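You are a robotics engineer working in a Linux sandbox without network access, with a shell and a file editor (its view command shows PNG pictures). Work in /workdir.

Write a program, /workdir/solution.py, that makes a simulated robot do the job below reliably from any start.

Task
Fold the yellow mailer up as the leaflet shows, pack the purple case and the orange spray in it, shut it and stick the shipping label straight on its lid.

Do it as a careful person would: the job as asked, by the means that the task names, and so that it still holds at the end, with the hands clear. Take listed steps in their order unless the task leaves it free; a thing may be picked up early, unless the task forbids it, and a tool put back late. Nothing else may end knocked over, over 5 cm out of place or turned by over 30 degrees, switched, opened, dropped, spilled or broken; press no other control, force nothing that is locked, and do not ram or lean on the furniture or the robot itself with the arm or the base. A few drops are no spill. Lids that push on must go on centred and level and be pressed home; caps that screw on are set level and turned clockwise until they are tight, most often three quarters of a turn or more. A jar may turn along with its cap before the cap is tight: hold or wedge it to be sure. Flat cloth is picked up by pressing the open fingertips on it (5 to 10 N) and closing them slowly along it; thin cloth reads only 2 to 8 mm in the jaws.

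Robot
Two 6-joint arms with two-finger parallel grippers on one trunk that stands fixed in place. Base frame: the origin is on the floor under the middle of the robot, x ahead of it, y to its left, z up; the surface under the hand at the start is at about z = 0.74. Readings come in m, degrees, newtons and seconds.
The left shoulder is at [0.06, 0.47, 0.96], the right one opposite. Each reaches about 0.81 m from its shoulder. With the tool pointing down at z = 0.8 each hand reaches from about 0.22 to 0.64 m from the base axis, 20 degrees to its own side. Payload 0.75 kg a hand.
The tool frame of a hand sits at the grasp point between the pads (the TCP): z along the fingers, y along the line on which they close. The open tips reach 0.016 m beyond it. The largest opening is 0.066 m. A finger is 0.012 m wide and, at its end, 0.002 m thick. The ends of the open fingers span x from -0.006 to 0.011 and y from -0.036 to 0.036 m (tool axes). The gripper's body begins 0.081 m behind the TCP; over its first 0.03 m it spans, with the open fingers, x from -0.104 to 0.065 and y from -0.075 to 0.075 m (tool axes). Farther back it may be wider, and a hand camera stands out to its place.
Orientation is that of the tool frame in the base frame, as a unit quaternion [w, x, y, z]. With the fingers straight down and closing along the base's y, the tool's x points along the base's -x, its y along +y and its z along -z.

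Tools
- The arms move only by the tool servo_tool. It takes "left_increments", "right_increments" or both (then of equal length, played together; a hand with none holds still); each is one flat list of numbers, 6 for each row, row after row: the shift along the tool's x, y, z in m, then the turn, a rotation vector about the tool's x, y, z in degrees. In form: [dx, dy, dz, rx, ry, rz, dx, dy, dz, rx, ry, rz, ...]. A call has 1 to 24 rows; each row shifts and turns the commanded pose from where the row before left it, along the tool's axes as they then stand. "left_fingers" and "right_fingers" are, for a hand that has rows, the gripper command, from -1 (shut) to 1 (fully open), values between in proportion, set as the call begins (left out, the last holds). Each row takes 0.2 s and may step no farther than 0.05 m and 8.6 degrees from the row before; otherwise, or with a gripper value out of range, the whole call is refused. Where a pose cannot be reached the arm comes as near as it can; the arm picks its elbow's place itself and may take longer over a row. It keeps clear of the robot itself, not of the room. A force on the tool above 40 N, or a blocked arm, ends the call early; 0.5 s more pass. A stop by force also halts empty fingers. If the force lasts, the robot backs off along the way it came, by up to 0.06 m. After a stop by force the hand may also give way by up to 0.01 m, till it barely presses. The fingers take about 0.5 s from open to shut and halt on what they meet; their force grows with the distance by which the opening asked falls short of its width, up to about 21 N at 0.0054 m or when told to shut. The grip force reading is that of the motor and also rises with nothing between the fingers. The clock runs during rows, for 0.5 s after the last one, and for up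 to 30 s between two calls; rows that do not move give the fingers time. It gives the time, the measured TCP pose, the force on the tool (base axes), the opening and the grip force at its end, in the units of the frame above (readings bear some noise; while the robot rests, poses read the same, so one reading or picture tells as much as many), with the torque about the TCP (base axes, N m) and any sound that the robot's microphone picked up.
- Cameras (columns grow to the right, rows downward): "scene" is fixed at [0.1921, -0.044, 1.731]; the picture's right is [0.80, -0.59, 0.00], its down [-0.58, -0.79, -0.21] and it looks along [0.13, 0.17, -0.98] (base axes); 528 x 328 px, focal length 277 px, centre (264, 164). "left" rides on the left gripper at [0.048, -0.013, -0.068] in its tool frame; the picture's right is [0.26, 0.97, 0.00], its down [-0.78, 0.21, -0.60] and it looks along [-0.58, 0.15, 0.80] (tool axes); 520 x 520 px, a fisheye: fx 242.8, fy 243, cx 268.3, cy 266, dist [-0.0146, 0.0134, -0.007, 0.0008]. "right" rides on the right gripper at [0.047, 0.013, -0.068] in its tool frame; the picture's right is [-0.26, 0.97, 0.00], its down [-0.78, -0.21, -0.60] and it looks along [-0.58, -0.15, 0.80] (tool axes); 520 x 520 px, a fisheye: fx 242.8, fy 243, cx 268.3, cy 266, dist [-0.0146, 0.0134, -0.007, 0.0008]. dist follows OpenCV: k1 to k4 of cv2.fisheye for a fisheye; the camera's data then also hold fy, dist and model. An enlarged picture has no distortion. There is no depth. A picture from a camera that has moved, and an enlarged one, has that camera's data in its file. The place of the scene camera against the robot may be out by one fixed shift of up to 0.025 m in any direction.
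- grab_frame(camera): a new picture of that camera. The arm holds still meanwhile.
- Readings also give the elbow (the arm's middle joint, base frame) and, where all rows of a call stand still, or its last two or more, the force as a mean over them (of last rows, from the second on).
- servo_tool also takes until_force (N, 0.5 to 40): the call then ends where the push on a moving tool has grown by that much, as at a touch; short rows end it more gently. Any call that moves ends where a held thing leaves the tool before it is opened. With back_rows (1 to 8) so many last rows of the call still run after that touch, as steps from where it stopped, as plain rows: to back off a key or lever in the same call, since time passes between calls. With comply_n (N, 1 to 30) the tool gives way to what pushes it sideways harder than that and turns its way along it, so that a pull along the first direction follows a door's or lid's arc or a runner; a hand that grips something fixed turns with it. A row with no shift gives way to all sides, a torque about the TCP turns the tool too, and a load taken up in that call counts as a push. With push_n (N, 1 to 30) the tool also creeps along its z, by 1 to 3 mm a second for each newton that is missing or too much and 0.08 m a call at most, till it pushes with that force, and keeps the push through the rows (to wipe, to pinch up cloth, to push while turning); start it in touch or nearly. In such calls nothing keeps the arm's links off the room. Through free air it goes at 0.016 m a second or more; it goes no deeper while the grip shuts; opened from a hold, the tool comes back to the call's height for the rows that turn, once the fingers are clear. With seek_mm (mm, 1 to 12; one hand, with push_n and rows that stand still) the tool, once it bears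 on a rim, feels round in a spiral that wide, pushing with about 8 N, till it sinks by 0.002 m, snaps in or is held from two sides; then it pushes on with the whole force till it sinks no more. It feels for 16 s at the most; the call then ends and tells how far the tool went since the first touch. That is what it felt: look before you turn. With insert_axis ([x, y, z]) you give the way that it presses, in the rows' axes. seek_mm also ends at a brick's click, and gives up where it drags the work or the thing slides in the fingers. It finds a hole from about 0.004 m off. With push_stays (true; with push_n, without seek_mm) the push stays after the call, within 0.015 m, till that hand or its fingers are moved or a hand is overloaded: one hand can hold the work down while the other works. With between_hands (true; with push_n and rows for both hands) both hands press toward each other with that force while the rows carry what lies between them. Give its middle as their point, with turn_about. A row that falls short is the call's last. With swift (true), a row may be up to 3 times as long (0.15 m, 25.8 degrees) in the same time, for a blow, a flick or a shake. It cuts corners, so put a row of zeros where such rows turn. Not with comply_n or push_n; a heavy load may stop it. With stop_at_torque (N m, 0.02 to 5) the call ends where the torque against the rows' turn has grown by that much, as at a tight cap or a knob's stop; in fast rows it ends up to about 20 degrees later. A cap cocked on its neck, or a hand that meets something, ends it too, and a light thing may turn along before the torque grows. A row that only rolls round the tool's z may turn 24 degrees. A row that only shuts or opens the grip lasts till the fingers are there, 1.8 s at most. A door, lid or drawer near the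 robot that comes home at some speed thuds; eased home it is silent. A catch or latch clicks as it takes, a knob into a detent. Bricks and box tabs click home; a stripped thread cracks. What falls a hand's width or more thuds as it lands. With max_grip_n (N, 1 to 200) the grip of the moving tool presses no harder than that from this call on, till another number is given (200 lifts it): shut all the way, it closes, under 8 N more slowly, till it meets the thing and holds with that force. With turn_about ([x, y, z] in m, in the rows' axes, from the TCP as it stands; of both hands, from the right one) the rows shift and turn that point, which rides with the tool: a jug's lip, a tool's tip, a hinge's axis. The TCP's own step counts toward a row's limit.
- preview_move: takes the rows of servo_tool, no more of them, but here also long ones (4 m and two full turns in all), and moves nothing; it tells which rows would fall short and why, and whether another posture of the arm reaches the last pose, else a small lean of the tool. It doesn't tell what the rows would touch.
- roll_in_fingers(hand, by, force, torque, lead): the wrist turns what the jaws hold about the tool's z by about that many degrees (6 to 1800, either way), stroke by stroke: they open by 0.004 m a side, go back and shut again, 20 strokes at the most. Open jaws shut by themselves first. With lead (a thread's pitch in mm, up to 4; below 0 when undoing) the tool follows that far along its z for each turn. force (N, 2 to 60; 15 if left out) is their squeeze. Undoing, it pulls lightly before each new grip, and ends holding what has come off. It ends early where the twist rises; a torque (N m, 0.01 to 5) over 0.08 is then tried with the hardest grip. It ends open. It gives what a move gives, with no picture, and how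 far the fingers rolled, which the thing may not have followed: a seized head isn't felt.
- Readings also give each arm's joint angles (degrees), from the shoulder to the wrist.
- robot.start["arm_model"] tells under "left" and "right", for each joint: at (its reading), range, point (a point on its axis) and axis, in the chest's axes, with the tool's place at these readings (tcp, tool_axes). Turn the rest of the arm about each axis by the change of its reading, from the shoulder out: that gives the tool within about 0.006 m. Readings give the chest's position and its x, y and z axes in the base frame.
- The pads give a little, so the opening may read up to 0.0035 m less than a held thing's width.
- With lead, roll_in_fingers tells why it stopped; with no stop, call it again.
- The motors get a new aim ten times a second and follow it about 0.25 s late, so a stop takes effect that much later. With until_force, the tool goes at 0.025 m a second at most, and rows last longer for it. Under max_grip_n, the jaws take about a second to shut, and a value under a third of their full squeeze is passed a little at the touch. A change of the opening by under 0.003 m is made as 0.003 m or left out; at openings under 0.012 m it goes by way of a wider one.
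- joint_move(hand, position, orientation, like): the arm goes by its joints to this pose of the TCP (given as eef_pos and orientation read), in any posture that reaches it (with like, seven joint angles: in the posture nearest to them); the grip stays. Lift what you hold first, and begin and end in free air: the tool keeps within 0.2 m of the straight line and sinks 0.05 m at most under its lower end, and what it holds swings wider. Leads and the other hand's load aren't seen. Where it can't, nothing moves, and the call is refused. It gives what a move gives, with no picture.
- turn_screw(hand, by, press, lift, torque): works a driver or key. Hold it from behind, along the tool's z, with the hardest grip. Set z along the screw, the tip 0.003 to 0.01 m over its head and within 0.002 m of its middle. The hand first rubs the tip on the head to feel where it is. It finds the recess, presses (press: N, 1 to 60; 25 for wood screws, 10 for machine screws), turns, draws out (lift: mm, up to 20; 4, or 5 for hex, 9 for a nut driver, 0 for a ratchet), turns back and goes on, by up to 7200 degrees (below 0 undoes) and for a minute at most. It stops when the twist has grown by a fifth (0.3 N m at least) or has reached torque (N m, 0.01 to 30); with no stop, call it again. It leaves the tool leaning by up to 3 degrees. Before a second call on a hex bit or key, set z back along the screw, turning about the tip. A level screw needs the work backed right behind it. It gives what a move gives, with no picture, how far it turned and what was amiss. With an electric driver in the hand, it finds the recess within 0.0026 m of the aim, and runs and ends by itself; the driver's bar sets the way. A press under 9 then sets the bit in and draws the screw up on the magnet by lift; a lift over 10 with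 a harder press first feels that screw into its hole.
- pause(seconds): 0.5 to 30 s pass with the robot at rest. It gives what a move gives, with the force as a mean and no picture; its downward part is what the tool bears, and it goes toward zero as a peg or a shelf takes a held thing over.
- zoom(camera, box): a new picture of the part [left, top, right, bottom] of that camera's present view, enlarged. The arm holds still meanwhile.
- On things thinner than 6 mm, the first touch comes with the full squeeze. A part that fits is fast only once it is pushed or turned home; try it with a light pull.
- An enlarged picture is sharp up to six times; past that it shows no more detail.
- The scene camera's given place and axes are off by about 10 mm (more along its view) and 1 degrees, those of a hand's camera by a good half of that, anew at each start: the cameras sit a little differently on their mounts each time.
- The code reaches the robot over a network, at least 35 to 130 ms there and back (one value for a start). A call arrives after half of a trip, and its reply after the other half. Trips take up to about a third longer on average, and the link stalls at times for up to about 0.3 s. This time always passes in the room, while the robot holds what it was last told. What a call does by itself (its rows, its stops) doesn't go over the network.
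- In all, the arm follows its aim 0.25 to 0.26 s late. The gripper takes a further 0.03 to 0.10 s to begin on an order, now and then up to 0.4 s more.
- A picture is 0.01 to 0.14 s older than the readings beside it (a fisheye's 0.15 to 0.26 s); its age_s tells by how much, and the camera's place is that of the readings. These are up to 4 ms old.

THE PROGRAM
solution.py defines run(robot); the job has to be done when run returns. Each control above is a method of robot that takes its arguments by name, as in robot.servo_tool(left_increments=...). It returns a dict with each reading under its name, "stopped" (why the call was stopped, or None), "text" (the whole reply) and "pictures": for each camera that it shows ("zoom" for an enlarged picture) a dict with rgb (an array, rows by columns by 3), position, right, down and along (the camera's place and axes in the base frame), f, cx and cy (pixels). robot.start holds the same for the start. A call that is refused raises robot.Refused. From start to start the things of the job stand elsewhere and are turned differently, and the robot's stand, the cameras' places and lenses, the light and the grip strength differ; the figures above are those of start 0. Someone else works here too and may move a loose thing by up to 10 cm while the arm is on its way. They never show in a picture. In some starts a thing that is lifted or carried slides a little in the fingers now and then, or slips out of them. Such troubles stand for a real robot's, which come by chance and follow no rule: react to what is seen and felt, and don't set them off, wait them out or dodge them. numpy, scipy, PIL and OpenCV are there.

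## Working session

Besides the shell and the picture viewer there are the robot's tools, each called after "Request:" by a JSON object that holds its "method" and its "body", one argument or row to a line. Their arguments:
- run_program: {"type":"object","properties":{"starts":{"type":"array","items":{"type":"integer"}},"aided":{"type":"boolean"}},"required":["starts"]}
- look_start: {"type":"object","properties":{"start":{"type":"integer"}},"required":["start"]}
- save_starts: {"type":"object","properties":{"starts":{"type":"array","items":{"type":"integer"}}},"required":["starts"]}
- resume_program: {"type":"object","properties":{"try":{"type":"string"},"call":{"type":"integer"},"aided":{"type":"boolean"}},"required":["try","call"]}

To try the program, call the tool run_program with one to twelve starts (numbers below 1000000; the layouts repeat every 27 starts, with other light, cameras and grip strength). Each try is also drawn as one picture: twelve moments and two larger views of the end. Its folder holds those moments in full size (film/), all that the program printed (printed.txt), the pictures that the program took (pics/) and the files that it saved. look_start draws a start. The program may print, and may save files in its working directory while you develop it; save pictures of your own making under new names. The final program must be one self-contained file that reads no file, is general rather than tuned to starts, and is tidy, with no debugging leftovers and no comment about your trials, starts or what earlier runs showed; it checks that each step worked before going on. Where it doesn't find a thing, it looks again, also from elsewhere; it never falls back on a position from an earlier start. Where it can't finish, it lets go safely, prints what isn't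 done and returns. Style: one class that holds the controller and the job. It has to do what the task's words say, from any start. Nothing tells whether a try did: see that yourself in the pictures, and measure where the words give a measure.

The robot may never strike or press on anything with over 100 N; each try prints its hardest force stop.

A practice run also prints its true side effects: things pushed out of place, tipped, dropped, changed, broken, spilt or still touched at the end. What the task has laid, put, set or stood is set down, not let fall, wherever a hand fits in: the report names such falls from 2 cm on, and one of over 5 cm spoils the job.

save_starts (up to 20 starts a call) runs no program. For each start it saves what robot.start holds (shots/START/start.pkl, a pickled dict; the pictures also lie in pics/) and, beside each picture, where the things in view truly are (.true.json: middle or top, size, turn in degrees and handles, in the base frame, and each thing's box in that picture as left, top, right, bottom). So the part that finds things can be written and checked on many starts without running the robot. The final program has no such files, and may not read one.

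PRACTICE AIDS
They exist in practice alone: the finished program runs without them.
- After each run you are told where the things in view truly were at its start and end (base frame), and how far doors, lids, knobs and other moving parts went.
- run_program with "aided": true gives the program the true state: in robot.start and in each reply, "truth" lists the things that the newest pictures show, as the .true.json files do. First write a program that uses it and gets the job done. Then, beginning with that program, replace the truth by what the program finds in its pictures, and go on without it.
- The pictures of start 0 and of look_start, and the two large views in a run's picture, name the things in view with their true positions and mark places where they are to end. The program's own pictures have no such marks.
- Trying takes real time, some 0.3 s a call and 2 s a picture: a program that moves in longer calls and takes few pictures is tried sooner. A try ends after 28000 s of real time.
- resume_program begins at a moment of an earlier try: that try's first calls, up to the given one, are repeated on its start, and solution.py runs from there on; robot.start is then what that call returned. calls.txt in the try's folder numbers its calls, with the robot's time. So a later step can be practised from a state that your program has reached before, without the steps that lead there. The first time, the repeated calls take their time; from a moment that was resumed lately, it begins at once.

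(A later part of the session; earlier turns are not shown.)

```bash
cd /workdir && cat e.py
```

```text
RESUME=('058_start0',216)
def push(c):
    at=c.at; L=aim(-60,75,0); Q=aim(70,52,0)
    c.go(left=[at((138,122,60),L,0,(0,30,0),x=9)],right=[((.3,-.15,.98),DOWN),at((138,-122,60),Q,0,(0,0,0),x=9)],rf=0,lf=0,free=True)
    c.go(left=[at((138,122,8),L,x=9)],right=[at((138,-122,8),Q,x=9)],step=.01,free=True)
    c.go(left=[at((138,122,-4),L,x=9)],right=[at((138,-122,-4),Q,x=9)],step=.004)
    c.go(left=[at((201,122,-4),L,x=9)],right=[at((201,-122,-4),Q,x=9)],step=.006,A=dict(dM=(46,0))); c.show("drag")
    c.go(left=[at((195,124,40),L,x=9)],right=[at((195,-124,40),Q,x=9)],step=.01); c.anchor()
def chain(c,a,r,x0=59,h=33,y=52,dx=0,p=0,az=-90,roll=None): return c.at((x0+dx+r*cosd(a),y,1.5+r*sind(a)),ry(-(a if roll is None else roll))@aim(az,p,-90),h)
def prefold(c):
    at=c.at; H=down(180,-3,5); W=aim(-70,40,-90)
    c.go(left=[at((285,100,50),W,33,(-60,40,0))],right=[at((-97,-22,70),H,0,(0,40,-110))],lf=66,free=True)
    c.go(left=[at((285,90,8),W,33)],right=[at((-97,-22,14),H)],step=.015,free=True)
    c.go(left=[at((285,85,-5),W,33)],right=[at((-97,-22,-5),H)],step=.004); c.show()
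    c.go(left=[at((285,59,-5),W,33)],step=.005); c.show('in','l')
    low=chain(c,8,338,-59,y=56,p=30,az=-80)
    c.go(left=[at((285,58,8),W,33),low,chain(c,20,326,-59,p=15)],step=.008,A=dict(pitch=11,F=11,B=8,lid=6)); c.show('lift','l')
    arc=lambda b: chain(c,b,322,-59,p=max(0,30-b)*1.5,roll=b+5)
    c.go(left=[arc(b) for b in np.linspace(30,80,8)],step=.025,A=dict(pitch=70,F=70,B=11,lid=8)); c.show('pre','l')
    c.wait(6); c.go(left=[arc(b) for b in(70,60,50,40)],step=.025,A=dict(pitch=38,F=38,B=2,lid=0)); c.show('pre','l')
    c.go(right=[at((-100,-22,40),H),at((-110,-60,110),H)]); c.show('up','l')
    c.go(left=[arc(b) for b in(30,20)]+[chain(c,10,326,-59,y=56,p=30,az=-80)],step=.025,A=dict(pitch=9)); c.show('pre','l')
def back1(c):
    at=c.at; H=down(180,0,5)
    c.go(right=[at((-42,-22,75),H),at((-42,-22,15),H)],step=.015); c.show('up')
    c.go(right=[at((-42,-22,-5),H)],step=.005,A=dict(pitch=0,B=15)); c.show('H'); c.anchor()
    c.go(left=[chain(c,b,205,p=max(0,45-b),roll=min(b,85)) for b in np.linspace(25,108,10)],A=dict(B=100,lid=8)); c.show('fold','l')
    c.go(left=[chain(c,b,205) for b in(85,70,55)]+[chain(c,45,205,h=0)],A=dict(B=45,lid=0)); c.show('back','l')
    c.go(left=[chain(c,45,205,h=0,y=160),chain(c,60,230,h=0,y=170,roll=45)],right=[at((-42,-22,60),H)]); c.show('free','l')
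def shift(c):
    at=c.at; c.anchor(); G=aim(82,47); P=down(180,15)
    c.go(right=[at((-27,-135,70),G,0,(60,20,-60))],rf=50,free=True)
    c.go(left=[at((0,150,170),P,0,(0,60,150)),at((10,0,100),P),at((25,0,30),P)],free=True)
    c.go(left=[at((35,0,6),P,x=9)],step=.008,free=True)
    dx=385-c.bM[0]*1e3; c.bM=c.bM+[dx*1e-3,0]; c.byaw=0
    c.go(left=[at((61,0,6),P,x=9)],step=.008,A=dict(dM=(dx,0))); c.show('shift','l')
    c.go(left=[at((30,0,30),P),at((10,60,150),P)]); c.anchor()
def press(c,way,f,y,A):
    for k in range(10):
        p,R=c.now('left'); x,_,z=rz(-c.byaw)@(p+R@[.0035,y*1e-3,0]-[*c.bM,.748])*1e3
        a=np.degrees(np.arctan2(z-1.5,f*x-59))+(3 if f<0 else 5)
        if not c.dry and c.n not in c.old: print('  ang',round(a,1),'r',round(np.hypot(z-1.5,f*x-59)))
        if a>156: break
        c.go(left=[way(min(a+14,168))],step=.004,A=A); c.wait(2); c.show('press','l')
    c.wait(10); c.show('held','l')
def front(c):
    at=c.at; c.anchor(); G=aim(84,48); op=66; f0=c.A['F']; R=down(77,20)
    def pad(f,gap=0):
        l=np.interp(f,[f0-8,75],[28,12]); r=51
        if f<110: x,z=-59-63.2*cosd(f)-4-gap+l*sind(20),1.5+63.2*sind(f)-l*cosd(20)
        else: x,z=-59-r*cosd(f)-2.5*sind(f),1.5+r*sind(f)-2.5*cosd(f)
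        return at((x,-30,z),R,op/2)
    c.go(right=[at((27,-122,25),G)],left=[(*at((-110,40,130),down(77,15),op/2),(0,50,-160))],rf=40,lf=op,free=True,ang=8)
    c.go(right=[at((27,-122,-12),G)],left=[at((-128,-35,60),down(77,15),op/2),pad(f0-8,2)],step=.01,free='left'); c.show('H')
    c.go(left=[pad(f) for f in np.linspace(f0-6,70,9)],step=.008,A=dict(F=70)); c.show('fold','l')
    c.go(left=[pad(f) for f in np.linspace(77,108,6)],A=dict(F=108)); c.show('fold','l')
    c.go(left=[pad(f) for f in np.linspace(114,150,6)],A=dict(F=142)); c.show('fold','l')
    press(c,pad,-1,op/2,dict(F=157,Lfe=-50,Rfe=-50))
    c.go(left=[pad(f) for f in(155,140,125,110,95,85,78)],A=dict(F=92,Lfe=-27,Rfe=-27)); c.show('back','l')
    c.go(left=[at((-85,-35,110),down(77,15),op/2)]); c.show('free','l')
def back2(c):
    at=c.at; G=aim(82,47)
    def arc(b,gap=0,y=0):
        k=[40,65,85,110,125,140]; r,az,p,d,Y=[np.interp(b,k,v) for v in([192,188,170,130,100,54],[-82,-108,-122,-122,-118,-108],[8,4,8,28,44,66],[15,8,5,4.5,4.5,4.5],[56,52,46,35,25,15])]; d+=gap
        return at((59+r*cosd(b)+d*sind(b),y or Y,1.5+r*sind(b)-d*cosd(b)),aim(az,p,np.interp(b,[65,105],[-50,-90])))
    c.go(right=[at((27,-122,25),G),at((-27,-135,25),G)],left=[(*at((0,150,190),down(-90)),(0,50,20)),(*arc(40,10,190),None),arc(38,15,110)],free=True,lf=0,rf=50,ang=8)
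    c.go(right=[at((-27,-135,-12),G)],left=[arc(38,15)],step=.01,free='left'); c.show('H'); c.anchor()
    c.go(left=[arc(b) for b in np.linspace(40,80,6)],A=dict(B=78)); c.show('fold','l')
    c.go(left=[arc(b) for b in np.linspace(85,125,9)],A=dict(B=120)); c.show('fold','l')
    c.go(left=[arc(b) for b in np.linspace(129,150,6)],A=dict(B=142)); c.show('fold','l')
    press(c,arc,1,0,dict(B=155,lid=-6,Lbe=-40,Rbe=-40))
    def off(b):
        az,p,y,r=[np.interp(b,[90,120,145],v) for v in([-128,-120,-108],[22,40,66],[56,35,15],[80,70,54])]
        return at((59+r*cosd(b)+4.5*sind(b),y,1.5+r*sind(b)-4.5*cosd(b)),aim(az,p,-90))
    c.go(left=[off(b) for b in np.linspace(155,95,7)],A=dict(B=96,lid=0,Lbe=-27,Rbe=-27)); c.show('back','l')
    c.go(left=[off(78),at((110,110,120),aim(-120,25,-70)),at((100,170,170),aim(-100,20,-40))],A=dict(B=92)); c.show('free','l')
def lean(c):
    at=c.at; c.anchor(); B,L=c.A['B'],c.A['lid']
    def tuck(l,y=50):
        b=np.interp(l,[-75,-25,L],[94,97,B]); t=max(0,-l*.2); return at(c.on('tuck',(264,y,0),B=b,lid=l,tuck=t),ry(-(b+l+t))@aim(-90,0,-90))
    c.go(left=[tuck(L,150),tuck(L)],lf=44,free=True); c.show('at','l'); c.go(left=[tuck(L)],lf=0)
    c.go(left=[tuck(l) for l in np.linspace(-8,-35,4)],A=dict(B=96,lid=-35,tuck=7)); c.show('lean','l')
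    c.go(left=[tuck(l) for l in np.linspace(-43,-75,5)],A=dict(B=94,lid=-75,tuck=15)); c.show('lean','l'); c.wait(4)
    c.go(left=[tuck(l) for l in np.linspace(-68,-38,4)],A=dict(B=92,lid=-38,tuck=0)); c.show('back','l'); c.go(left=[tuck(-38)],lf=44)
    c.go(left=[tuck(-38,150),(*at((110,190,120),aim(-100,45)),None)]); c.show('free','l'); c.pic('scene',BOX)
def earway(c,s,f,u,v,d,p=52,w=15,roll=-45):
    th=min(c.A['F' if f<0 else 'B'],92)
    return c.at((f*(59+w*cosd(th)-u*sind(th)),s*(85+v),1.5+w*sind(th)+u*cosd(th)),aim(s*(-90+f*d),p,s*(roll if f<0 else np.interp(v,[-14,31],[-35 if s>0 else -50,0]))))
EAR=[(-45,36,-15,45),(-20,42,-15,48),(12,43,-12,52),(28,31,-5,52),(34,8,8,52),(33,-14,18,52),(29,-30,24,52)]
def fork(c,s,f,u,v,w=22,op=26,p=45):
    "the pad of the pushing finger: u inward from the wall, v outward from the ear's crease"
    R=aim(s*(-90+f*3),p); return c.at((f*(59-u),s*(85+v),w),R,op/2*np.sign(R[0,1]*-f))
FORK=[(20,9),(20,-6),(25,-16),(26,-36)]
def ears(c,s=1):
    at=c.at; c.anchor(); h='left' if s>0 else 'right'; n='L' if s>0 else 'R'
    f=1; k=n+'be'; W=[earway(c,s,f,*e) for e in EAR]; W0=earway(c,s,f,-48,70,-15,45,w=45)
    c.go(**{h:[W0,W[0]]},step=.015,free=True,lf=0); c.touch(h,W,k,-40)
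    c.go(**{h:W[1:5]},step=.008,A={k:80}); c.show(k,h[0])
    c.go(**{h:W[5:]},step=.008,A={k:135}); c.show(k,h[0]); c.wait(8)
    c.go(**{h:[earway(c,s,f,34,0,15),earway(c,s,f,34,25,5),earway(c,s,f,40,70,0,w=45)]},step=.012,A={k:80}); c.show(k,h[0])
    f=-1; k=n+'fe'; W=[earway(c,s,f,*e) for e in EAR]; W0=earway(c,s,f,-48,70,-15,45,w=45)
    c.go(left=[at((-30,185,60),aim(-90,52,-45)),at((-100,180,50),aim(-80,52,-45))],free=True)
    c.go(**{h:[W0,W[0]]},step=.015,free=True,lf=0)
    c.go(**{h:W[1:5]},step=.008,A={k:80}); c.show(k,h[0])
    c.go(**{h:[fork(c,s,f,32,9,op=0)]},step=.008); c.go(**{h:[fork(c,s,f,32,9)]},lf=26,step=.004); W=[fork(c,s,f,*e) for e in FORK]
    c.go(**{h:W},step=.008,A={k:148}); c.show(k,h[0]); c.wait(8)
    c.go(**{h:[W[-2],fork(c,s,f,24,15),fork(c,s,f,24,60,50)]},step=.012,A={k:88}); c.show(k,h[0])
def roll1(c):
    at=c.at; c.anchor(); H=aim(-90,55); F=min(92,c.A['F']); e=0
    def ear(r,d=0,p=32):
        R=rx(-r)@ry(F-90)@aim(90+e*.6,p-r*.25); return at(c.on('Rfe',(-92,-115,0),rollL=r,Rfe=e)-R[:,2]*d,R)
    c.go(left=[at((-12,160,80),H),at((-12,141,20),H)],lf=30,free=True)
    c.go(left=[at((-12,141,-2),H)],step=.005); c.show('H')
    c.go(right=[at((-27,-150,50),aim(82,47)),at((-40,-180,95),aim(85,40)),ear(0,45),ear(0)],rf=66,free=True); c.show('at','r')
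    c.go(right=[ear(0)],rf=0,A=dict(Rfe=0)); c.show('grip','r')
    c.go(right=[ear(r) for r in np.linspace(5,52,10)],A=dict(rollL=52,Lo=52)); c.show('roll'); c.wait(6)
    c.go(right=[ear(r) for r in np.linspace(47,30,4)],A=dict(rollL=30,Lo=30)); c.show('back')
    c.go(left=[at((-12,175,50),H),at((-12,250,100),H)]); c.show('free','l')
    c.go(right=[ear(r) for r in np.linspace(25,0,6)],A=dict(rollL=0,Lo=26)); c.show('back')
    c.go(right=[ear(0)],rf=30); G=aim(86,60); c.anchor()
    c.go(right=[ear(0,45),at((-30,-150,110),aim(85,45)),at((-12,-70,90),G)],free=True); c.go(right=[at((-12,-61,22),G)],rf=16,free=True)
    c.go(right=[at((-12,-61,-4),G)],step=.005); c.show('H')
def side(f,r,s=1): return np.array([88+r*cosd(f),1.5+r*sind(f)])
def over(c):
    at=c.at; c.anchor(); X=-4; R=lambda p:aim(-90,p,90)
    def end(f,p,gap=0,l=24):
        y,z=side(f,134)-l*np.array([cosd(p),sind(p)])-(13+gap)*np.array([-sind(p),cosd(p)]); return at((X,y,z),R(p))
    f0=c.A['Lo']; c.slack['left']=150
    if f0<20: raise RuntimeError('low')
    c.go(left=[(*at((X,245,75),R(40)),(-60,40,150)),end(f0,38,2,-4),end(f0,38,2,14)],lf=0,free=True); c.show('under','l')
    c.go(left=[end(f,np.interp(f,[30,90],[38,62]),0,np.interp(f,[25,45],[14,24])) for f in np.linspace(f0,92,9)],step=.015,A=dict(Lo=90,Lfe=90,Lbe=90)); c.show('up','l')
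    def bend(a,op=0): r=np.interp(a,[0,90],[38,42]); return at((X,86-r*sind(a)+3*cosd(a),66+r*cosd(a)+3*sind(a)),R(np.interp(a,[0,50],[62,70])),op/2)
    c.go(left=[bend(a) for a in(10,20,30,40)],step=.015,A=dict(Lt=20,Li=20)); c.show('bend','l')
    for op in(16,32,48): c.go(left=[bend(40,op)],lf=op)
    c.go(left=[bend(a,48) for a in(50,60,70,80,90)],step=.015,A=dict(Lt=60,Li=30)); c.show('bend','l')
    B=c.A['B']; e=c.A['Rbe']*.7
    def ear(b,d=0):
        Q=ry(90-b)@aim(90+e*.5,40); return at(c.on('Rbe',(95,-112,0),B=b,Rbe=e)-Q[:,2]*d,Q)
    c.go(right=[at((-12,-70,90),aim(86,60)),at((0,-150,110),aim(85,45))],free=True); c.go(right=[ear(B,55),ear(B)],rf=40,free=True); c.show('at','r')
    c.go(right=[ear(B)],rf=0); c.show('grip','r')
    c.go(right=[ear(b) for b in np.linspace(B,93,4)],A=dict(B=90)); c.show('B')
    lock(c,1,X,R)
def lock(c,s,X,R):
    h='left' if s>0 else 'right'; n='L' if s>0 else 'R'; f=h[0]+'f'; stay={h:[(None,None)]}
    P=lambda y,z,p,o=0: c.at((X,s*y,z),R(p),s*o)
    c.go(**{h:[P(92,z,p,-24) for z,p in((52,72),(44,76),(36,80),(28,84))]},step=.004,A={n+'t':90,n+'i':40}); c.show('down',h[0])
    for to,y,z,p in((33,73,23,87),(21,79,18,91),(0,82,14,92)):
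        c.go(**{h:[P(y,z,p)]},step=.004); c.go(**stay,**{f:to})
        if to: c.go(**stay,**{f:to+3})
        c.show('close',h[0])
    for k in range(8):
        op=c.r[h+'_opening']*1e3 if not c.dry else 10
        c.go(**{h:[P(89.5-op/2,14,95 if k%2 else 82)]},step=.002,ang=2,A={n+'t':90,n+'i':90}); c.show('rock',h[0])
        if 'click' in c.r['text'] or c.dry and k and c.n>len(c.old): break
    c.go(**{h:[P(85,14,90)]},ang=2); c.show('locked')
def rears(c):
    at=c.at; c.anchor(); s=-1; h='right'; p,R=c.now('left'); p0,R0_=c.want('left')
    c.go(right=[(None,None)],rf=30); p,R=c.want('right')
    c.go(left=[(p0-[0,0,.011],None)],right=[(p-R[:,2]*.05,None)],step=.008); c.show('H'); c.anchor()
    for f in(1,-1):
        k='R'+('fe' if f<0 else 'be'); E=[(-30,40,-15,50)]+EAR[1:] if f>0 else [(-30,40,5,52),(-15,42,0,52),(12,43,-5,52)]+EAR[3:]; W=[earway(c,s,f,*e) for e in E]; W0=earway(c,s,f,-32,60,E[0][2],55,w=60)
        c.go(right=[at((0,-170,100),aim(90,52,10)),W0,W[0]],step=.02,free='right',rf=0); c.touch(h,W,k,-40)
        c.go(right=W[1:5],step=.008,A={k:80}); c.show(k,'r')
        c.go(right=W[5:],step=.008,A={k:135}); c.show(k,'r'); c.wait(8)
        c.go(right=[earway(c,s,f,34,0,15),earway(c,s,f,34,25,5),earway(c,s,f,40,60,0,w=60)],step=.012,A={k:82}); c.show(k,'r')
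    c.go(left=[(p0,None)],step=.004); c.show('light')
def rover(c):
    at=c.at; X=-4; R=lambda p:ry(-15)@aim(90,p,-90); c.slack['right']=-150; p0,R0_=c.want('left'); c.anchor()
    home=np.array([.39,.09]); Z=rz(-c.byaw); dM=(home-c.bM)*1e3; p1=np.r_[home,0]+Z@(p0-np.r_[c.bM,0]); R1=Z@R0_; c.bM=home; c.byaw=0
    def end(f,p,gap=0,l=24,h=0):
        y,z=side(f,134)-l*np.array([cosd(p),sind(p)])-(13+gap)*np.array([-sind(p),cosd(p)]); return at((X,-y,z+h),R(p))
    T=130; up=lambda h:(p1+[0,0,h*1e-3],R1)
    c.go(right=[at((-20,-200,170),aim(90,45,-30)),at((X,-290,190),aim(90,40,-50))],free=True)
    c.go(left=[(p0+[0,0,.1],None),up(T)],A=dict(lift=T,dM=dM),free=True); c.show('lift')
    c.go(right=[end(0,34,6,-20,T),end(0,34,6,18,T)],free=True,step=.015); c.show('under')
    fs=np.linspace(0,60,10)[1:]; hs=np.linspace(T,0,10)[1:]
    c.go(left=[up(h) for h in hs],right=[end(f,np.interp(f,[20,90],[34,62]),0,np.interp(f,[0,30],[18,24]),h) for f,h in zip(fs,hs)],step=.03,ang=8,A=dict(lift=0,Ro=60)); c.show('level')
    c.go(right=[end(f,np.interp(f,[20,90],[34,62])) for f in(68,76,84,92)],step=.015,A=dict(Ro=90,Rfe=90,Rbe=90)); c.show('up','r')
    def bend(a,op=0): r=np.interp(a,[0,90],[38,42]); return at((X,-(86-r*sind(a)+3*cosd(a)),66+r*cosd(a)+3*sind(a)),R(np.interp(a,[0,50],[62,70])),-op/2)
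    c.go(right=[bend(a) for a in(10,20,30,40)],step=.015,A=dict(Rt=20,Ri=20)); c.show('bend','r')
    for op in(16,32,48): c.go(right=[bend(40,op)],rf=op)
    c.go(right=[bend(a,48) for a in(50,60,70,80,90)],step=.015,A=dict(Rt=60,Ri=20)); c.show('bend','r')
    lock(c,-1,X,R); c.pic('scene',BOX)
def letgo(c):
    stay=[(None,None)]; c.go(left=stay,right=stay,lf=28,rf=28); c.anchor(); c.slack={}
    (p,R),(P,Q)=c.want('left'),c.want('right')
    c.go(left=[(p-R[:,2]*.09,None)],right=[(P-Q[:,2]*.07,None),c.at((-20,-170,170),aim(90,60,-50)),c.at((-40,-230,170),aim(80,45,0))],free=True); c.show('free')
def pack(c):
    for name,z,base in(('purple case',6,3),('orange spray',11,25)):
        c.anchor(); t=c.things[name]; x,y=t['centre'][:2]; arm=np.degrees(np.arctan2(y-.47,x-.06))
        az=(t['yaw']+90-arm+90)%180-90+arm
        R=down(az); W=lambda h,*k:(np.array([x,y,.748+h*1e-3])-R@[.0035,0,0],R,*k)
        Q=down(-90); via=c.at((-10,190,150),Q,0,(0,60,40)); c.go(left=[via,W(150,(0,70,0)),W(70)],lf=66,free=True); c.pic('left')
        c.go(left=[W(z+15),W(z)],step=.012,free=True); c.show('at','l')
        c.go(left=[(None,None)]*2,lf=0); c.show('grip','l'); c.things.pop(name)
        c.go(left=[W(60),W(130),via,c.at((-2,0,120),Q),c.at((-2,0,85),Q)],step=.03,free=True); c.show('over','l'); c.pic('left')
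        c.go(left=[c.at((-2,0,base+z+12),Q)],step=.015,free=True); c.go(left=[c.at((-2,0,base+z-1),Q)],step=.004); c.show('set','l')
        c.go(left=[(None,None)]*2,lf=t['size'][0]*1e3+7); c.go(left=[c.at((-2,0,130),Q)],step=.015,free=True); c.show('up','l'); c.pic('left')
HAND={1:'left',-1:'right'}
def hold(c,s):
    "two fingertips press on top of a side wall"
    h=HAND[s]; R=aim(-s*90,45); P=lambda y,z,*k:c.at((-22,s*y,z),R,0,*k,x=7)
    c.go(**{h:[P(150,140,(-s*50,40,s*70)),P(85,80)],h[0]+'f':56},free=True); c.go(**{h:[P(85,66),P(91,47 if s>0 else 48)]},step=.004); c.show('H',h[0]); c.anchor()
def unhold(c,s):
    R=aim(-s*90,45); c.go(**{HAND[s]:[c.at((-22,s*86,70),R,x=7),c.at((-22,s*95,90),R,x=7),c.at((-22,s*190,150),R)]})
def lidpt(c,a,u,n,y): return (59+u*cosd(a)-n*sind(a),y,64.5+u*sind(a)+n*cosd(a))
def tuck(c,s=-1):
    h=HAND[s]; a=c.A['B']+c.A['lid']; stay={h:[(None,None)]}; r=42
    def P(t,y=53): return c.at(lidpt(c,a,115+r*cosd(t),r*sind(t),s*y),ry(-(a+t))@aim(-s*90,0,s*90))
    c.go(**{h:[(*P(0,170),None),P(0)],h[0]+'f':44},free=True); c.go(**stay,**{h[0]+'f':0}); c.show('grip',h[0])
    c.go(**{h:[P(t) for t in np.linspace(10,60,6)]},A=dict(tuck=60)); c.show('tuck',h[0])
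    c.go(**{h:[P(t) for t in np.linspace(70,112,5)]},A=dict(tuck=112)); c.show('tuck',h[0])
    c.go(**{h:[P(t) for t in np.linspace(102,58,5)]},A=dict(tuck=56)); c.show('back',h[0])
    c.go(**stay,**{h[0]+'f':40}); c.go(**{h:[P(58,170)]}); c.show('free',h[0])
def wing(c,s):
    h=HAND[s]; k=('L' if s>0 else 'R')+'w'; a=c.A['B']+c.A['lid']; stay={h:[(None,None)]}; f=h[0]+'f'
    def T(t,d=6,*k):
        p=np.interp(t,[0,30,60,85,105],[30,40,42,30,14]); return c.at(lidpt(c,a,62+(d-6)*np.tan(np.radians(p)),d*sind(t),s*(77+d*cosd(t))),ry(90-a)@rz(s*t)@aim(-s*90,p),0,*k)
    c.go(**{h:[T(0,80,None),T(0)],f:40},free=True); c.go(**stay,**{f:6}); c.show('slot',h[0])
    c.go(**{h:[T(t) for t in np.linspace(10,60,6)]},A={k:52}); c.show(k,h[0])
    c.go(**{h:[T(t) for t in np.linspace(69,105,5)]},A={k:97}); c.show(k,h[0]); c.wait(6)
    c.go(**{h:[T(t) for t in np.linspace(96,60,5)]},A={k:56}); c.show('back',h[0])
    c.go(**stay,**{f:24}); c.go(**{h:[T(60,70)]}); c.show('free',h[0])
    a=c.A['B']+c.A['lid']
    def P(n,y,*k): return c.at(lidpt(c,a,68,n,s*y),ry(90-a)@aim(-s*90,np.interp(y,[60,110],[20,30])),0,*k)
    c.go(**{h:[P(50,150,None),P(10,145),P(10,108)],f:44},free=True)
    c.go(**{h:[P(12,92),P(14,78),P(14,64)]},step=.005,A={k:106}); c.show(k,h[0])
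    c.go(**stay,**{f:36}); c.go(**{h:[P(14,23)]},step=.006,A={k:142}); c.show(k,h[0])
    c.go(**stay,**{f:22},A={k:160}); c.show(k,h[0]); c.wait(8)
    c.go(**stay,**{f:66}); c.go(**{h:[P(30,23)]},step=.005,A={k:96}); c.go(**{h:[P(30,110),P(30,170)]}); c.show('free',h[0])
    if not c.dry and c.A[k]<85: raise RuntimeError('wing')
def shut(c,s=-1):
    h=HAND[s]; a0=c.A['B']+c.A['lid']; t0=c.A['tuck']; op=46
    def P(a,t,y=42,*k):
        "one fingertip on the lid, the other on the tuck flap"
        p=np.interp(a,[70,140],[3,40]); z=ry(np.interp(a,[70,140],[70,-3]))@[0,-s*cosd(p),-sind(p)]; b=np.interp(t,[55,100],[25,29]); e=np.zeros(2); u=25
        for _ in range(20):
            A=np.array(lidpt(c,a,115-u,-1.5-e[0],0)); B=np.array(lidpt(c,a,115+b*cosd(t)+(1.5+e[1])*sind(t),b*sind(t)-(1.5+e[1])*cosd(t),0))
            d=A-B; d[1]=-(d@z)/z[1]; u+=op-np.linalg.norm(d); R=frame(z,s*d); e=5*abs(np.array([[sind(w),0,-cosd(w)] for w in(a,a+t)])@R[:,0])
        P.u=115-u; P.y=s*y+d[1]/2; return c.at((A+B)/2+[0,s*y,0],R,0,*k)
    def top(a,o,dz=0): return c.at(np.add(lidpt(c,a,P.u,-1.5,P.y),[0,0,dz]),aim(-s*90,45),s*o/2,x=8.5)
    c.go(**{h:[P(a0-14,t0,130,None),P(a0-14,t0)],h[0]+'f':op},free=True)
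    c.go(**{h:[P(a,np.interp(a,[a0,100],[t0,88])) for a in np.linspace(a0-8,100,7)]},step=.012,A=dict(lid=10,tuck=88)); c.show('lid',h[0])
    c.go(**{h:[P(a,np.interp(a,[100,130],[88,116])) for a in np.linspace(105,135,7)]},step=.012,A=dict(lid=45,tuck=116)); c.show('lid',h[0])
    c.go(**{h:[P(a,116) for a in np.linspace(139,151,4)]},step=.012,A=dict(lid=61)); c.show('lid',h[0])
    c.go(**{h:[P(a,np.interp(a,[154,162],[116,112])) for a in np.linspace(154,162,3)]},step=.012,A=dict(lid=72,tuck=112)); c.show('lid',h[0]); c.snap(); print(P.u,P.y)
    c.go(**{h:[top(164,op)]},step=.006,A=dict(lid=74,tuck=103)); c.show('lid',h[0])
    c.go(**{h:[top(165,64)],h[0]+'f':64},step=.006); c.show('lid',h[0])
    c.go(**{h:[top(a,64) for a in(170,175,180)]+[top(180,64,-6)]},step=.005,A=dict(lid=90,tuck=90)); c.show('lid',h[0]); c.wait(20); c.show('held',h[0])
    c.go(**{h:[top(180,64,60)]},step=.01); c.show('free',h[0]); c.wait(5); c.show('free',h[0]); c.pic('scene',BOX)
def main(c):
    c.guard=6
    push(c); prefold(c); back1(c); shift(c); front(c); back2(c); lean(c); ears(c); roll1(c); over(c); rears(c); rover(c); letgo(c); pack(c)
    c.anchor(); c.go(left=[c.at((-20,200,170),aim(-90,50),0,None)]); hold(c,-1); tuck(c,1); wing(c,1); hold(c,1); unhold(c,-1); wing(c,-1); shut(c,-1)
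```

```bash
cd /workdir && cat kin.py lib3.py; cat pr.sh r.sh b.sh
```

```text
import numpy as np
from scipy.spatial.transform import Rotation as Rot
DOWN=np.array([[-1,0,0],[0,1,0],[0,0,-1.]])
R0=np.array([[0,0,1],[0,1,0],[-1,0,0.]])
SH={'left':np.array([.06,.47,.96]),'right':np.array([.06,-.47,.96])}
SG={'left':np.array([-1,1,1,-1,1,-1.]),'right':np.ones(6)}
LO=np.array([-175,-104,2,-175,-105,-175.]);HI=np.array([175,70,178,175,126,175.])
TOOL=.1997
def rx(a): c,s=np.cos(np.radians(a)),np.sin(np.radians(a)); return np.array([[1,0,0],[0,c,-s],[0,s,c]])
def ry(a): c,s=np.cos(np.radians(a)),np.sin(np.radians(a)); return np.array([[c,0,s],[0,1,0],[-s,0,c]])
def rz(a): c,s=np.cos(np.radians(a)),np.sin(np.radians(a)); return np.array([[c,-s,0],[s,c,0],[0,0,1]])
def rot(v): return Rot.from_rotvec(np.radians(np.asarray(v,float))).as_matrix()
def rvec(R): return np.degrees(Rot.from_matrix(R).as_rotvec())
def qmat(q): return Rot.from_quat([q[1],q[2],q[3],q[0]]).as_matrix()
def frame(z,y):
    z=np.array(z,float);z/=np.linalg.norm(z);y=np.array(y,float);y-=z*(y@z);y/=np.linalg.norm(y)
    return np.c_[np.cross(y,z),y,z]
def fk(h,q,all=False):
    A=rz(q[0])@ry(q[1]); e=SH[h]+A@[.06,0,.3]; B=A@ry(q[2]-90); w=e+B@[.3,0,0]
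    R=B@rx(q[3])@ry(q[4])@rx(q[5])@R0; p=w+TOOL*R[:,2]
    return (p,R,e,w) if all else (p,R)
def ik(h,p,R,near=None):
    w=np.asarray(p)-TOOL*R[:,2]-SH[h]; az=np.degrees(np.arctan2(w[1],w[0])); r=np.hypot(w[0],w[1]); d=np.linalg.norm(w)
    a=np.hypot(.06,.3); b=.3; off=np.degrees(np.arctan2(.06,.3))
    if d>a+b-1e-4: return None
    bend=np.degrees(np.arccos((d*d-a*a-b*b)/(2*a*b))); 
    q2=np.degrees(np.arctan2(r,w[2])-np.arccos((a*a+d*d-b*b)/(2*a*d)))-off; q3=bend+off
    M=(rz(az)@ry(q2+q3-90)).T@R@R0.T
    q5=np.degrees(np.arccos(np.clip(M[0,0],-1,1))); q4=np.degrees(np.arctan2(M[1,0],-M[2,0])); q6=np.degrees(np.arctan2(M[0,1],M[0,2]))
    wr=lambda x:(x+180)%360-180
    s=[np.array([az,q2,q3,q4,q5,q6]),np.array([az,q2,q3,wr(q4+180),-q5,wr(q6+180)])]
    if near is None: return s[0]
    return min(s,key=lambda q:np.abs(q-near).sum())
def joints(r,h): return np.delete(np.array(r[h+'_joint angles'],float),2)*SG[h]
def axes(h,q):
    A=rz(q[0]); B=A@ry(q[1]+q[2]-90); C=B@rx(q[3]); p,R,e,w=fk(h,q,True)
    return np.array([[0,0,1],A[:,1],A[:,1],B[:,0],C[:,1],R[:,2]]),np.array([SH[h],SH[h],e,w,w,w])
def jac(h,q,p):
    ax,pt=axes(h,q); return np.c_[np.cross(ax,p-pt),ax].T
def grav(h,q):
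    p,R,e,w=fk(h,q,True); ax,pt=axes(h,q); t=np.zeros(6)
    for m,c,n in[(.8,SH[h]+(e-SH[h])*.68,2),(.73,e+(w-e)*.62,3),(.95,w+R[:,2]*.105-R[:,0]*.013,6)]:
        t[:n]+=(ax[:n]*np.cross(c-pt[:n],[0,0,-9.81*m])).sum(1)
    return t
import json, pickle, os, sys
sys.path.insert(0,'/workdir'); import geo
np.set_printoptions(precision=4,suppress=True,linewidth=200)
TIP=np.array([0,0,.017])
def aim(az,pitch,roll=0): return rz(az)@ry(pitch)@rx(roll)@R0
def down(az,tx=0,ty=0):
    "mount toward az; fingers point down and by tx, ty degrees toward +x, +y"
    return rot([ty,-tx,0])@aim(az,90)
def sind(a): return np.sin(np.radians(a))
def cosd(a): return np.cos(np.radians(a))
class C:
    def __init__(s,robot,cal='/workdir/cal0.pkl',resume=None):
        s.slack={}; s.nom={}; s.robot=robot; s.r=robot.start; s.log=[]; s.n=0; s.cal=pickle.load(open(cal,'rb')); s.dry=type(robot).__name__=='Dry'
        s.qc={h:ik(h,*s.read(h),joints(s.r,h)) for h in SH}; s.op={h:.066 for h in SH}
        s.qd=dict(s.qc); s.dir={h:np.zeros(6) for h in SH}; s.trim={h:(np.array([[.17,0,0,0,0],[.9,.07,-.22,-.14,0],[.38,.03,0,-.1,0],[.2,0,-.3,-.2,0],[.12,.2,.12,-.5,0],[.2,0,.25,0,0]]),np.array([np.diag(np.square(v)) for v in [[.07,0,.07,0,.1],[.2,.03,.25,.04,.1],[.12,.03,.15,.08,.1],[.1,.1,.3,.3,.1],[.08,.1,.12,.2,.1],[.1,0,.3,0,.1]]])) for h in SH}
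        s.M0=np.array([.3,.076] if resume else [t for t in s.r['truth'] if t['name']=='yellow mailer'][0]['centre'][:2]); s.M=s.M0.copy(); s.yaw=0; s.A={}; s.ims=[]; s.seen={}; s.bM=s.M.copy(); s.byaw=0; s.things={t['name']:t for t in s.r['truth']}
        s.old={l['n']:l for l in pickle.load(open(f'/workdir/runs/{resume[0]}/log.pkl','rb')) if l['n']<=resume[1]} if resume else {}
        if resume: s.M0=s.old[1]['state'][5].copy()
    def replay(s):
        "calls that were made in the earlier try are not made again"
        if s.n+1 not in s.old: return False
        l=s.old[s.n+1]; s.n+=1; s.r=l['r']; s.log.append(l); s.live=[]
        s.qc,s.qd,s.dir,s.trim,s.op,s.M,s.yaw,s.A,s.bM,s.byaw,s.things=[dict(v) if isinstance(v,dict) else v for v in l['state']]
        return True
    def state(s): return (dict(s.qc),dict(s.qd),dict(s.dir),dict(s.trim),dict(s.op),s.M,s.yaw,dict(s.A),s.bM,s.byaw,dict(s.things))
    def anchor(s): s.bM=s.M.copy(); s.byaw=s.yaw
    def at(s,P,R,y=0,*k,x=3.5):
        "box millimetres (z over the board) -> waypoint; y = offset of the touching point along the tool's y"
        Z=rz(s.byaw); R=Z@R; return (np.array([*s.bM,.748])+Z@np.array(P,float)*1e-3-R@[x*1e-3,y*1e-3,0],R,*k)
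    def on(s,k,P,**A):
        "flat millimetres on panel k -> box millimetres"
        R,t=geo.frames((0,0),0,{**s.A,**A})[k]; return R@np.array(P,float)+(t-[0,0,.748])*1e3
    def read(s,h): return np.array(s.r[h+'_eef_pos']),qmat(s.r[h+'_orientation'])
    def true(s,h,q):
        a=s.cal[h]; p,R=fk(h,q+a[0]); B=rot(a[2,3:]); R=B@R
        return SH[h]+B@(p-SH[h])+a[2,:3]*1e-3+R@TIP,R
    def solve(s,h,p,R,near):
        a=s.cal[h]; B=rot(a[2,3:]); q=ik(h,SH[h]+B.T@(p-R@TIP-a[2,:3]*1e-3-SH[h]),B.T@R,near+a[0])
        if q is not None and s.slack.get(h): q=ik(h,SH[h]+B.T@(p-R@TIP-a[2,:3]*1e-3-SH[h]),B.T@R); q[5]=a[0][5]+np.clip((q[5]-a[0][5]-s.slack[h]+180)%360-180+s.slack[h],-170,170)
        if q is None or (q-a[0]<LO+2).any() or (q-a[0]>HI-2).any(): raise RuntimeError(f'unreachable {h} {p} {q}')
        return q-a[0]
    def q(s,h): return ik(h,*s.read(h),joints(s.r,h))
    def now(s,h): return s.true(h,s.q(h))
    def want(s,h): return s.true(h,s.qd[h])
    def feat(s,h,q,d):
        g=grav(h,q)-[0,6.5,3.6,0,0,0]; return np.c_[d,d*np.where([0,1,1,0,0,0],g,abs(g)),np.ones(6),g,np.ones(6)]
    def lead(s,h,q,d): return (s.feat(h,q,d)*s.trim[h][0]).sum(1)*(not s.dry)
    def learn(s,h,moved):
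        W,P=s.trim[h]; W=W.copy(); P=P.copy(); q=s.q(h); F=s.feat(h,q,s.dir[h]); keep=np.exp(-moved/25)
        for j in range(6):
            A=np.diag([1,1,1,1,keep]); W[j]=A@W[j]; P[j]=A@P[j]@A; P[j][4,4]+=(1-keep**2)*.15**2+.03**2
            if abs(s.dir[h][j])<1: continue
            k=P[j]@F[j]/(F[j]@P[j]@F[j]+[.13,.15,.18,.4,.2,.4][j]**2); W[j]+=k*np.clip(s.qc[h][j]-q[j]-F[j]@W[j],-.8,.8); P[j]-=np.outer(k,F[j]@P[j])
        s.trim[h]=(W,P)
    def plan(s,h,way,step,ang):
        p,R=s.want(h); q=s.qd[h]; out=[]
        if s.slack.get(h) and abs(q[5])>169.9 and h in s.nom: R=s.nom[h]
        for el in way:
            if len(el)==3:
                near=q if el[2] is None else np.array([0,0,90,*el[2]]); g=s.solve(h,np.array(el[0],float),el[1],near); q0=q
                path=[fk(h,q0+(g-q0)*t) for t in np.linspace(0,1,21)]
                n=int(np.ceil(20*max(max(np.linalg.norm(a[0]-b[0])/step,np.linalg.norm(rvec(a[1].T@b[1]))/ang) for a,b in zip(path,path[1:]))))
                n=max(n,int(abs(g-q0).max()/10)+1)
                out+=[q0+(g-q0)*i/n for i in range(1,n+1)]; q=g; p,R=s.true(h,q); continue
            P,Q=el
            P=p if P is None else np.array(P,float); Q=R if Q is None else Q
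            w=rvec(R.T@Q); n=int(max(1,np.ceil(np.linalg.norm(P-p)/step-1e-6),np.ceil(np.linalg.norm(w)/ang-1e-6)))
            for i in range(1,n+1): q=s.solve(h,p+(P-p)*i/n,R@rot(w*i/n),q); out.append(q)
            p,R=P,Q
        s.nom[h]=R; return out
    def hands(s,q): return {h:geo.hand(h,*s.true(h,q[h]),s.op[h],q[h]) for h in SH}
    def check(s,Q,A):
        out={}; n=len(next(iter(Q.values()))); A0=dict(s.A)
        for i in range(n):
            a={**A0,**{k:A0.get(k,0)+(v-A0.get(k,0))*(i+1)/n for k,v in A.items() if k!='dM'}}
            for k,v in geo.clear(s.hands({**s.qd,**{h:v[i] for h,v in Q.items()}}),geo.frames(s.M+np.array(A.get('dM',(0,0)))*1e-3*(i+1)/n,s.yaw,a),geo.room(s.M0),.006,s.things).items(): k=(k[0],k[1].rstrip('+-'),k[2]); out[k]=min(v,out.get(k,1))
        s.A.update(A); s.M=s.M+np.array(s.A.pop('dM',(0,0)))*1e-3; dq={h:np.abs(np.diff([s.qd[h]]+v,axis=0)).max() for h,v in Q.items()}
        print(s.n+1,'J',{h[0]:np.round(v[-1]).astype(int).tolist() for h,v in Q.items()},*[f'dq{h[0]}={v:.0f}' for h,v in dq.items() if v>11],'|',' '.join(f'{k[0]}.{k[1]}/{k[2]}={v*1e3:.0f}' for k,v in out.items() if k not in s.seen or v<s.seen[k]-.002)); s.seen=out
    def touch(s,h,way,k,lo=0,hi=180,op=None):
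        "dev: angle to which each waypoint pushes panel k, and where it touches"
        if not s.dry: return
        o=[]
        for w in way:
            P=geo.hand(h,w[0],w[1],s.op[h] if op is None else op*1e-3); G=np.vstack(list(P.values())); tag='-'
            for a in np.arange(hi,lo-1,-2):
                R,t=geo.frames(s.M,s.yaw,{**s.A,k:a})[k]; L=(G-t)@R; m=(abs(L[:,2])<.004)
                if m.any():
                    d=geo.polysdf(geo.PAN[k][3],L[m]); i=d.argmin()
                    if d[i]<.0005: tag=f"{a:.0f}({abs(L[m][i,0])*1e3:.0f},{abs(L[m][i,1])*1e3:.0f})"; break
            o.append(tag)
        print('   touch',k,*o)
    def snap(s):
        if s.dry and s.n not in s.old: s.ims.append(geo.draw(s.hands(s.qd),geo.frames(s.M,s.yaw,s.A),geo.room(s.M0),np.array([s.M[0]+.05,s.M[1],.85])))
    def go(s,left=None,right=None,step=.025,ang=6,lf=None,rf=None,free=False,A={},**kw):
        q0=dict(s.qd)
        if s.replay():
            while not s.log[-1].get('end',True): s.replay()
            return s.r
        Q={h:s.plan(h,w,step,ang) for h,w in(('left',left),('right',right)) if w}
        n=max(len(v) for v in Q.values())
        for v in Q.values(): v+=[v[-1]]*(n-len(v))
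        for h,f in(('left',lf),('right',rf)):
            if f is not None: s.op[h]=f*1e-3
        if s.dry: s.check(Q,A)
        T=[]
        for i in range(n):
            qc={}
            for h,v in Q.items():
                s.dir[h]=np.clip(s.dir[h]+(v[i]-s.qd[h])/.15,-1,1); s.qd[h]=v[i]; qc[h]=v[i]+s.lead(h,v[i],s.dir[h])
            T.append(qc)
        if lf is not None: kw['left_fingers']=lf/33-1
        if rf is not None: kw['right_fingers']=rf/33-1
        def row(h,a,b): p,R=fk(h,a); P,W=fk(h,b); return np.r_[R.T@(P-p),rvec(R.T@W)]
        stops=0
        while T:
            rows={h:[] for h in T[0]}; idx=[]; n=0
            for qc in T:
                k=max(int(max(np.linalg.norm(r[:3])/.048,np.linalg.norm(r[3:])/8.4))+1 for r in[row(h,s.qc[h],qc[h]) for h in qc])
                if len(idx)+k>24: break
                for h in qc:
                    v=np.linspace(s.qc[h],qc[h],k+1); rows[h]+=[row(h,a,b) for a,b in zip(v,v[1:])]; s.qc[h]=qc[h]
                idx+=[n]*k; n+=1
            s.r=s.robot.servo_tool(**{h+'_increments':np.ravel(v).tolist() for h,v in rows.items()},**kw); s.note(end=n==len(T) and not s.r['stopped'])
            for l in s.r['text'].split('\n'):
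                if 'out of reach' in l: print(s.n,l); raise RuntimeError('clipped')
            if s.r['stopped']:
                s.show('STOP'); print('STOP',s.r['stopped']); stops+=1
                if 'left the tool' not in s.r['stopped'] or stops>3: raise RuntimeError('stop')
                n=idx[int(s.r['stopped'].split('row ')[1].split()[0])-1]; T=[{**s.qc,**t} for t in T]; s.qc={h:s.q(h) for h in SH}
            T=T[n:]
        for h in Q:
            if free is True or (free and h in free): s.learn(h,abs(s.qd[h]-q0[h]).max())
        s.log[-1]['state']=s.state()
        return s.r
    def note(s,**extra):
        s.n+=1
        if not s.dry:
            s.live=[geo.NAMES.get(t['name'].replace('yellow mailer ','')) for t in s.r.get('truth',[])]
            for t in s.r.get('truth',[]):
                n=t['name'].replace('yellow mailer ','')
                if n in geo.NAMES: s.A[geo.NAMES[n]]=t['now']
                elif n=='yellow mailer': s.M=np.array(t['centre'][:2]); s.yaw=(t['yaw']+180)%180-90; s.tilt=t['tilt']
                s.things[n]=t
            T={geo.NAMES.get(t['name'].replace('yellow mailer ','')):t for t in s.r.get('truth',[])}; Z=rz(s.yaw).T
            def ang(k):
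                a=Z@T[k]['axis']*(1 if k[0]=='L' else -1); return np.degrees(np.arctan2(a[2]*(-1 if k[1]=='f' else 1),a[0]))%360
            for k,ks in(('F',('Lfe','Rfe')),('B',('Lbe','Rbe'))):
                for j in ks:
                    if k not in T and j in T: s.A[k]=(ang(j)+90)%360-90; s.live.append(k)
            for j in('Lw','Rw'):
                if 'B' not in s.live and j in T and 'lid' in T: s.A['B']=(ang(j)-s.A['lid']+90)%360-90; s.live.append('B')
            if 'B' not in s.live and 'lid' in T:
                d=Z@(np.array(T['lid']['centre'])-T['lid']['pivot']); s.A['B']=(np.degrees(np.arctan2(d[2],d[0]))-s.A['lid']+90)%360-90; s.live.append('B')
        s.log.append(dict(n=s.n,state=s.state(),r={k:v for k,v in s.r.items() if k!="pictures"},**extra))
    def show(s,tag='',hands='lr'):
        if s.dry or s.n in s.old: return
        o=f'{s.n} {tag}'
        for h in SH:
            if h[0] in hands:
                p,R=s.now(h); q,Q=s.want(h); o+=f' {h[0]} err{np.round((p-q)*1e3,1)} F{np.round(s.r[h+"_ft_force"]).astype(int)} op{s.r[h+"_opening"]*1e3:.1f}'
        print(o,'M',np.round((s.M-s.M0)*1e3).astype(int),s.yaw,getattr(s,'tilt',0),' '.join(f"{k}={v:.1f}"+'?'*(k not in s.live) for k,v in s.A.items() if abs(v)>1.5),*[l for l in s.r['text'].split('\n') if 'sound' in l or 'click' in l or 'hear' in l])
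        if abs(s.yaw-s.byaw)>getattr(s,'guard',99): raise RuntimeError('yawed')
    def wait(s,t):
        if not s.replay(): s.r=s.robot.pause(seconds=t); s.note()
    def pic(s,cam,box=None):
        if s.replay(): return s.log[-1].get('pic')
        s.r=s.robot.grab_frame(camera=cam) if box is None else s.robot.zoom(camera=cam,box=box) 
        pic=s.r['pictures'][cam if box is None else 'zoom']
        if 'left_eef_pos' not in s.r: s.r={**s.log[-1]['r'],**s.r} if s.log else {**s.robot.start,**s.r}
        s.note(pic=pic,cam=cam); return pic
    def save(s):
        pickle.dump(s.log,open('log.pkl','wb'))
        if s.ims: geo.cv2.imwrite('/workdir/tmp/a.png',np.vstack(s.ims)[...,::-1])
def run(robot):
    c=C(robot,resume=globals().get('RESUME'))
    try: main(c)
    except (RuntimeError,robot.Refused) as e: print('ERR',e)
    finally: c.save()
BOX=[190,110,370,250]
# pr.sh RUN keys... : printed.txt of a run with only these angles
f=$(ls -d /workdir/runs/$1_*)/printed.txt; shift; python3 - "$f" "$@" <<'P'
import sys,re
for l in open(sys.argv[1]):
    print(re.sub(r' (\w+)=(-?[\d.]+\??)',lambda m:m.group(0) if m.group(1) in sys.argv[2:] else '',l.rstrip()))
P
# r.sh RUN N : set the resume point (no args: none), build and dry-run
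cd /workdir; sed -i '/^RESUME=/d' e.py; [ -n "$1" ] && sed -i "1i RESUME=('$(basename runs/$1_*)',$2)" e.py; sh b.sh
cd /workdir; cat kin.py lib3.py e.py > solution.py; python3 dry.py $1
```

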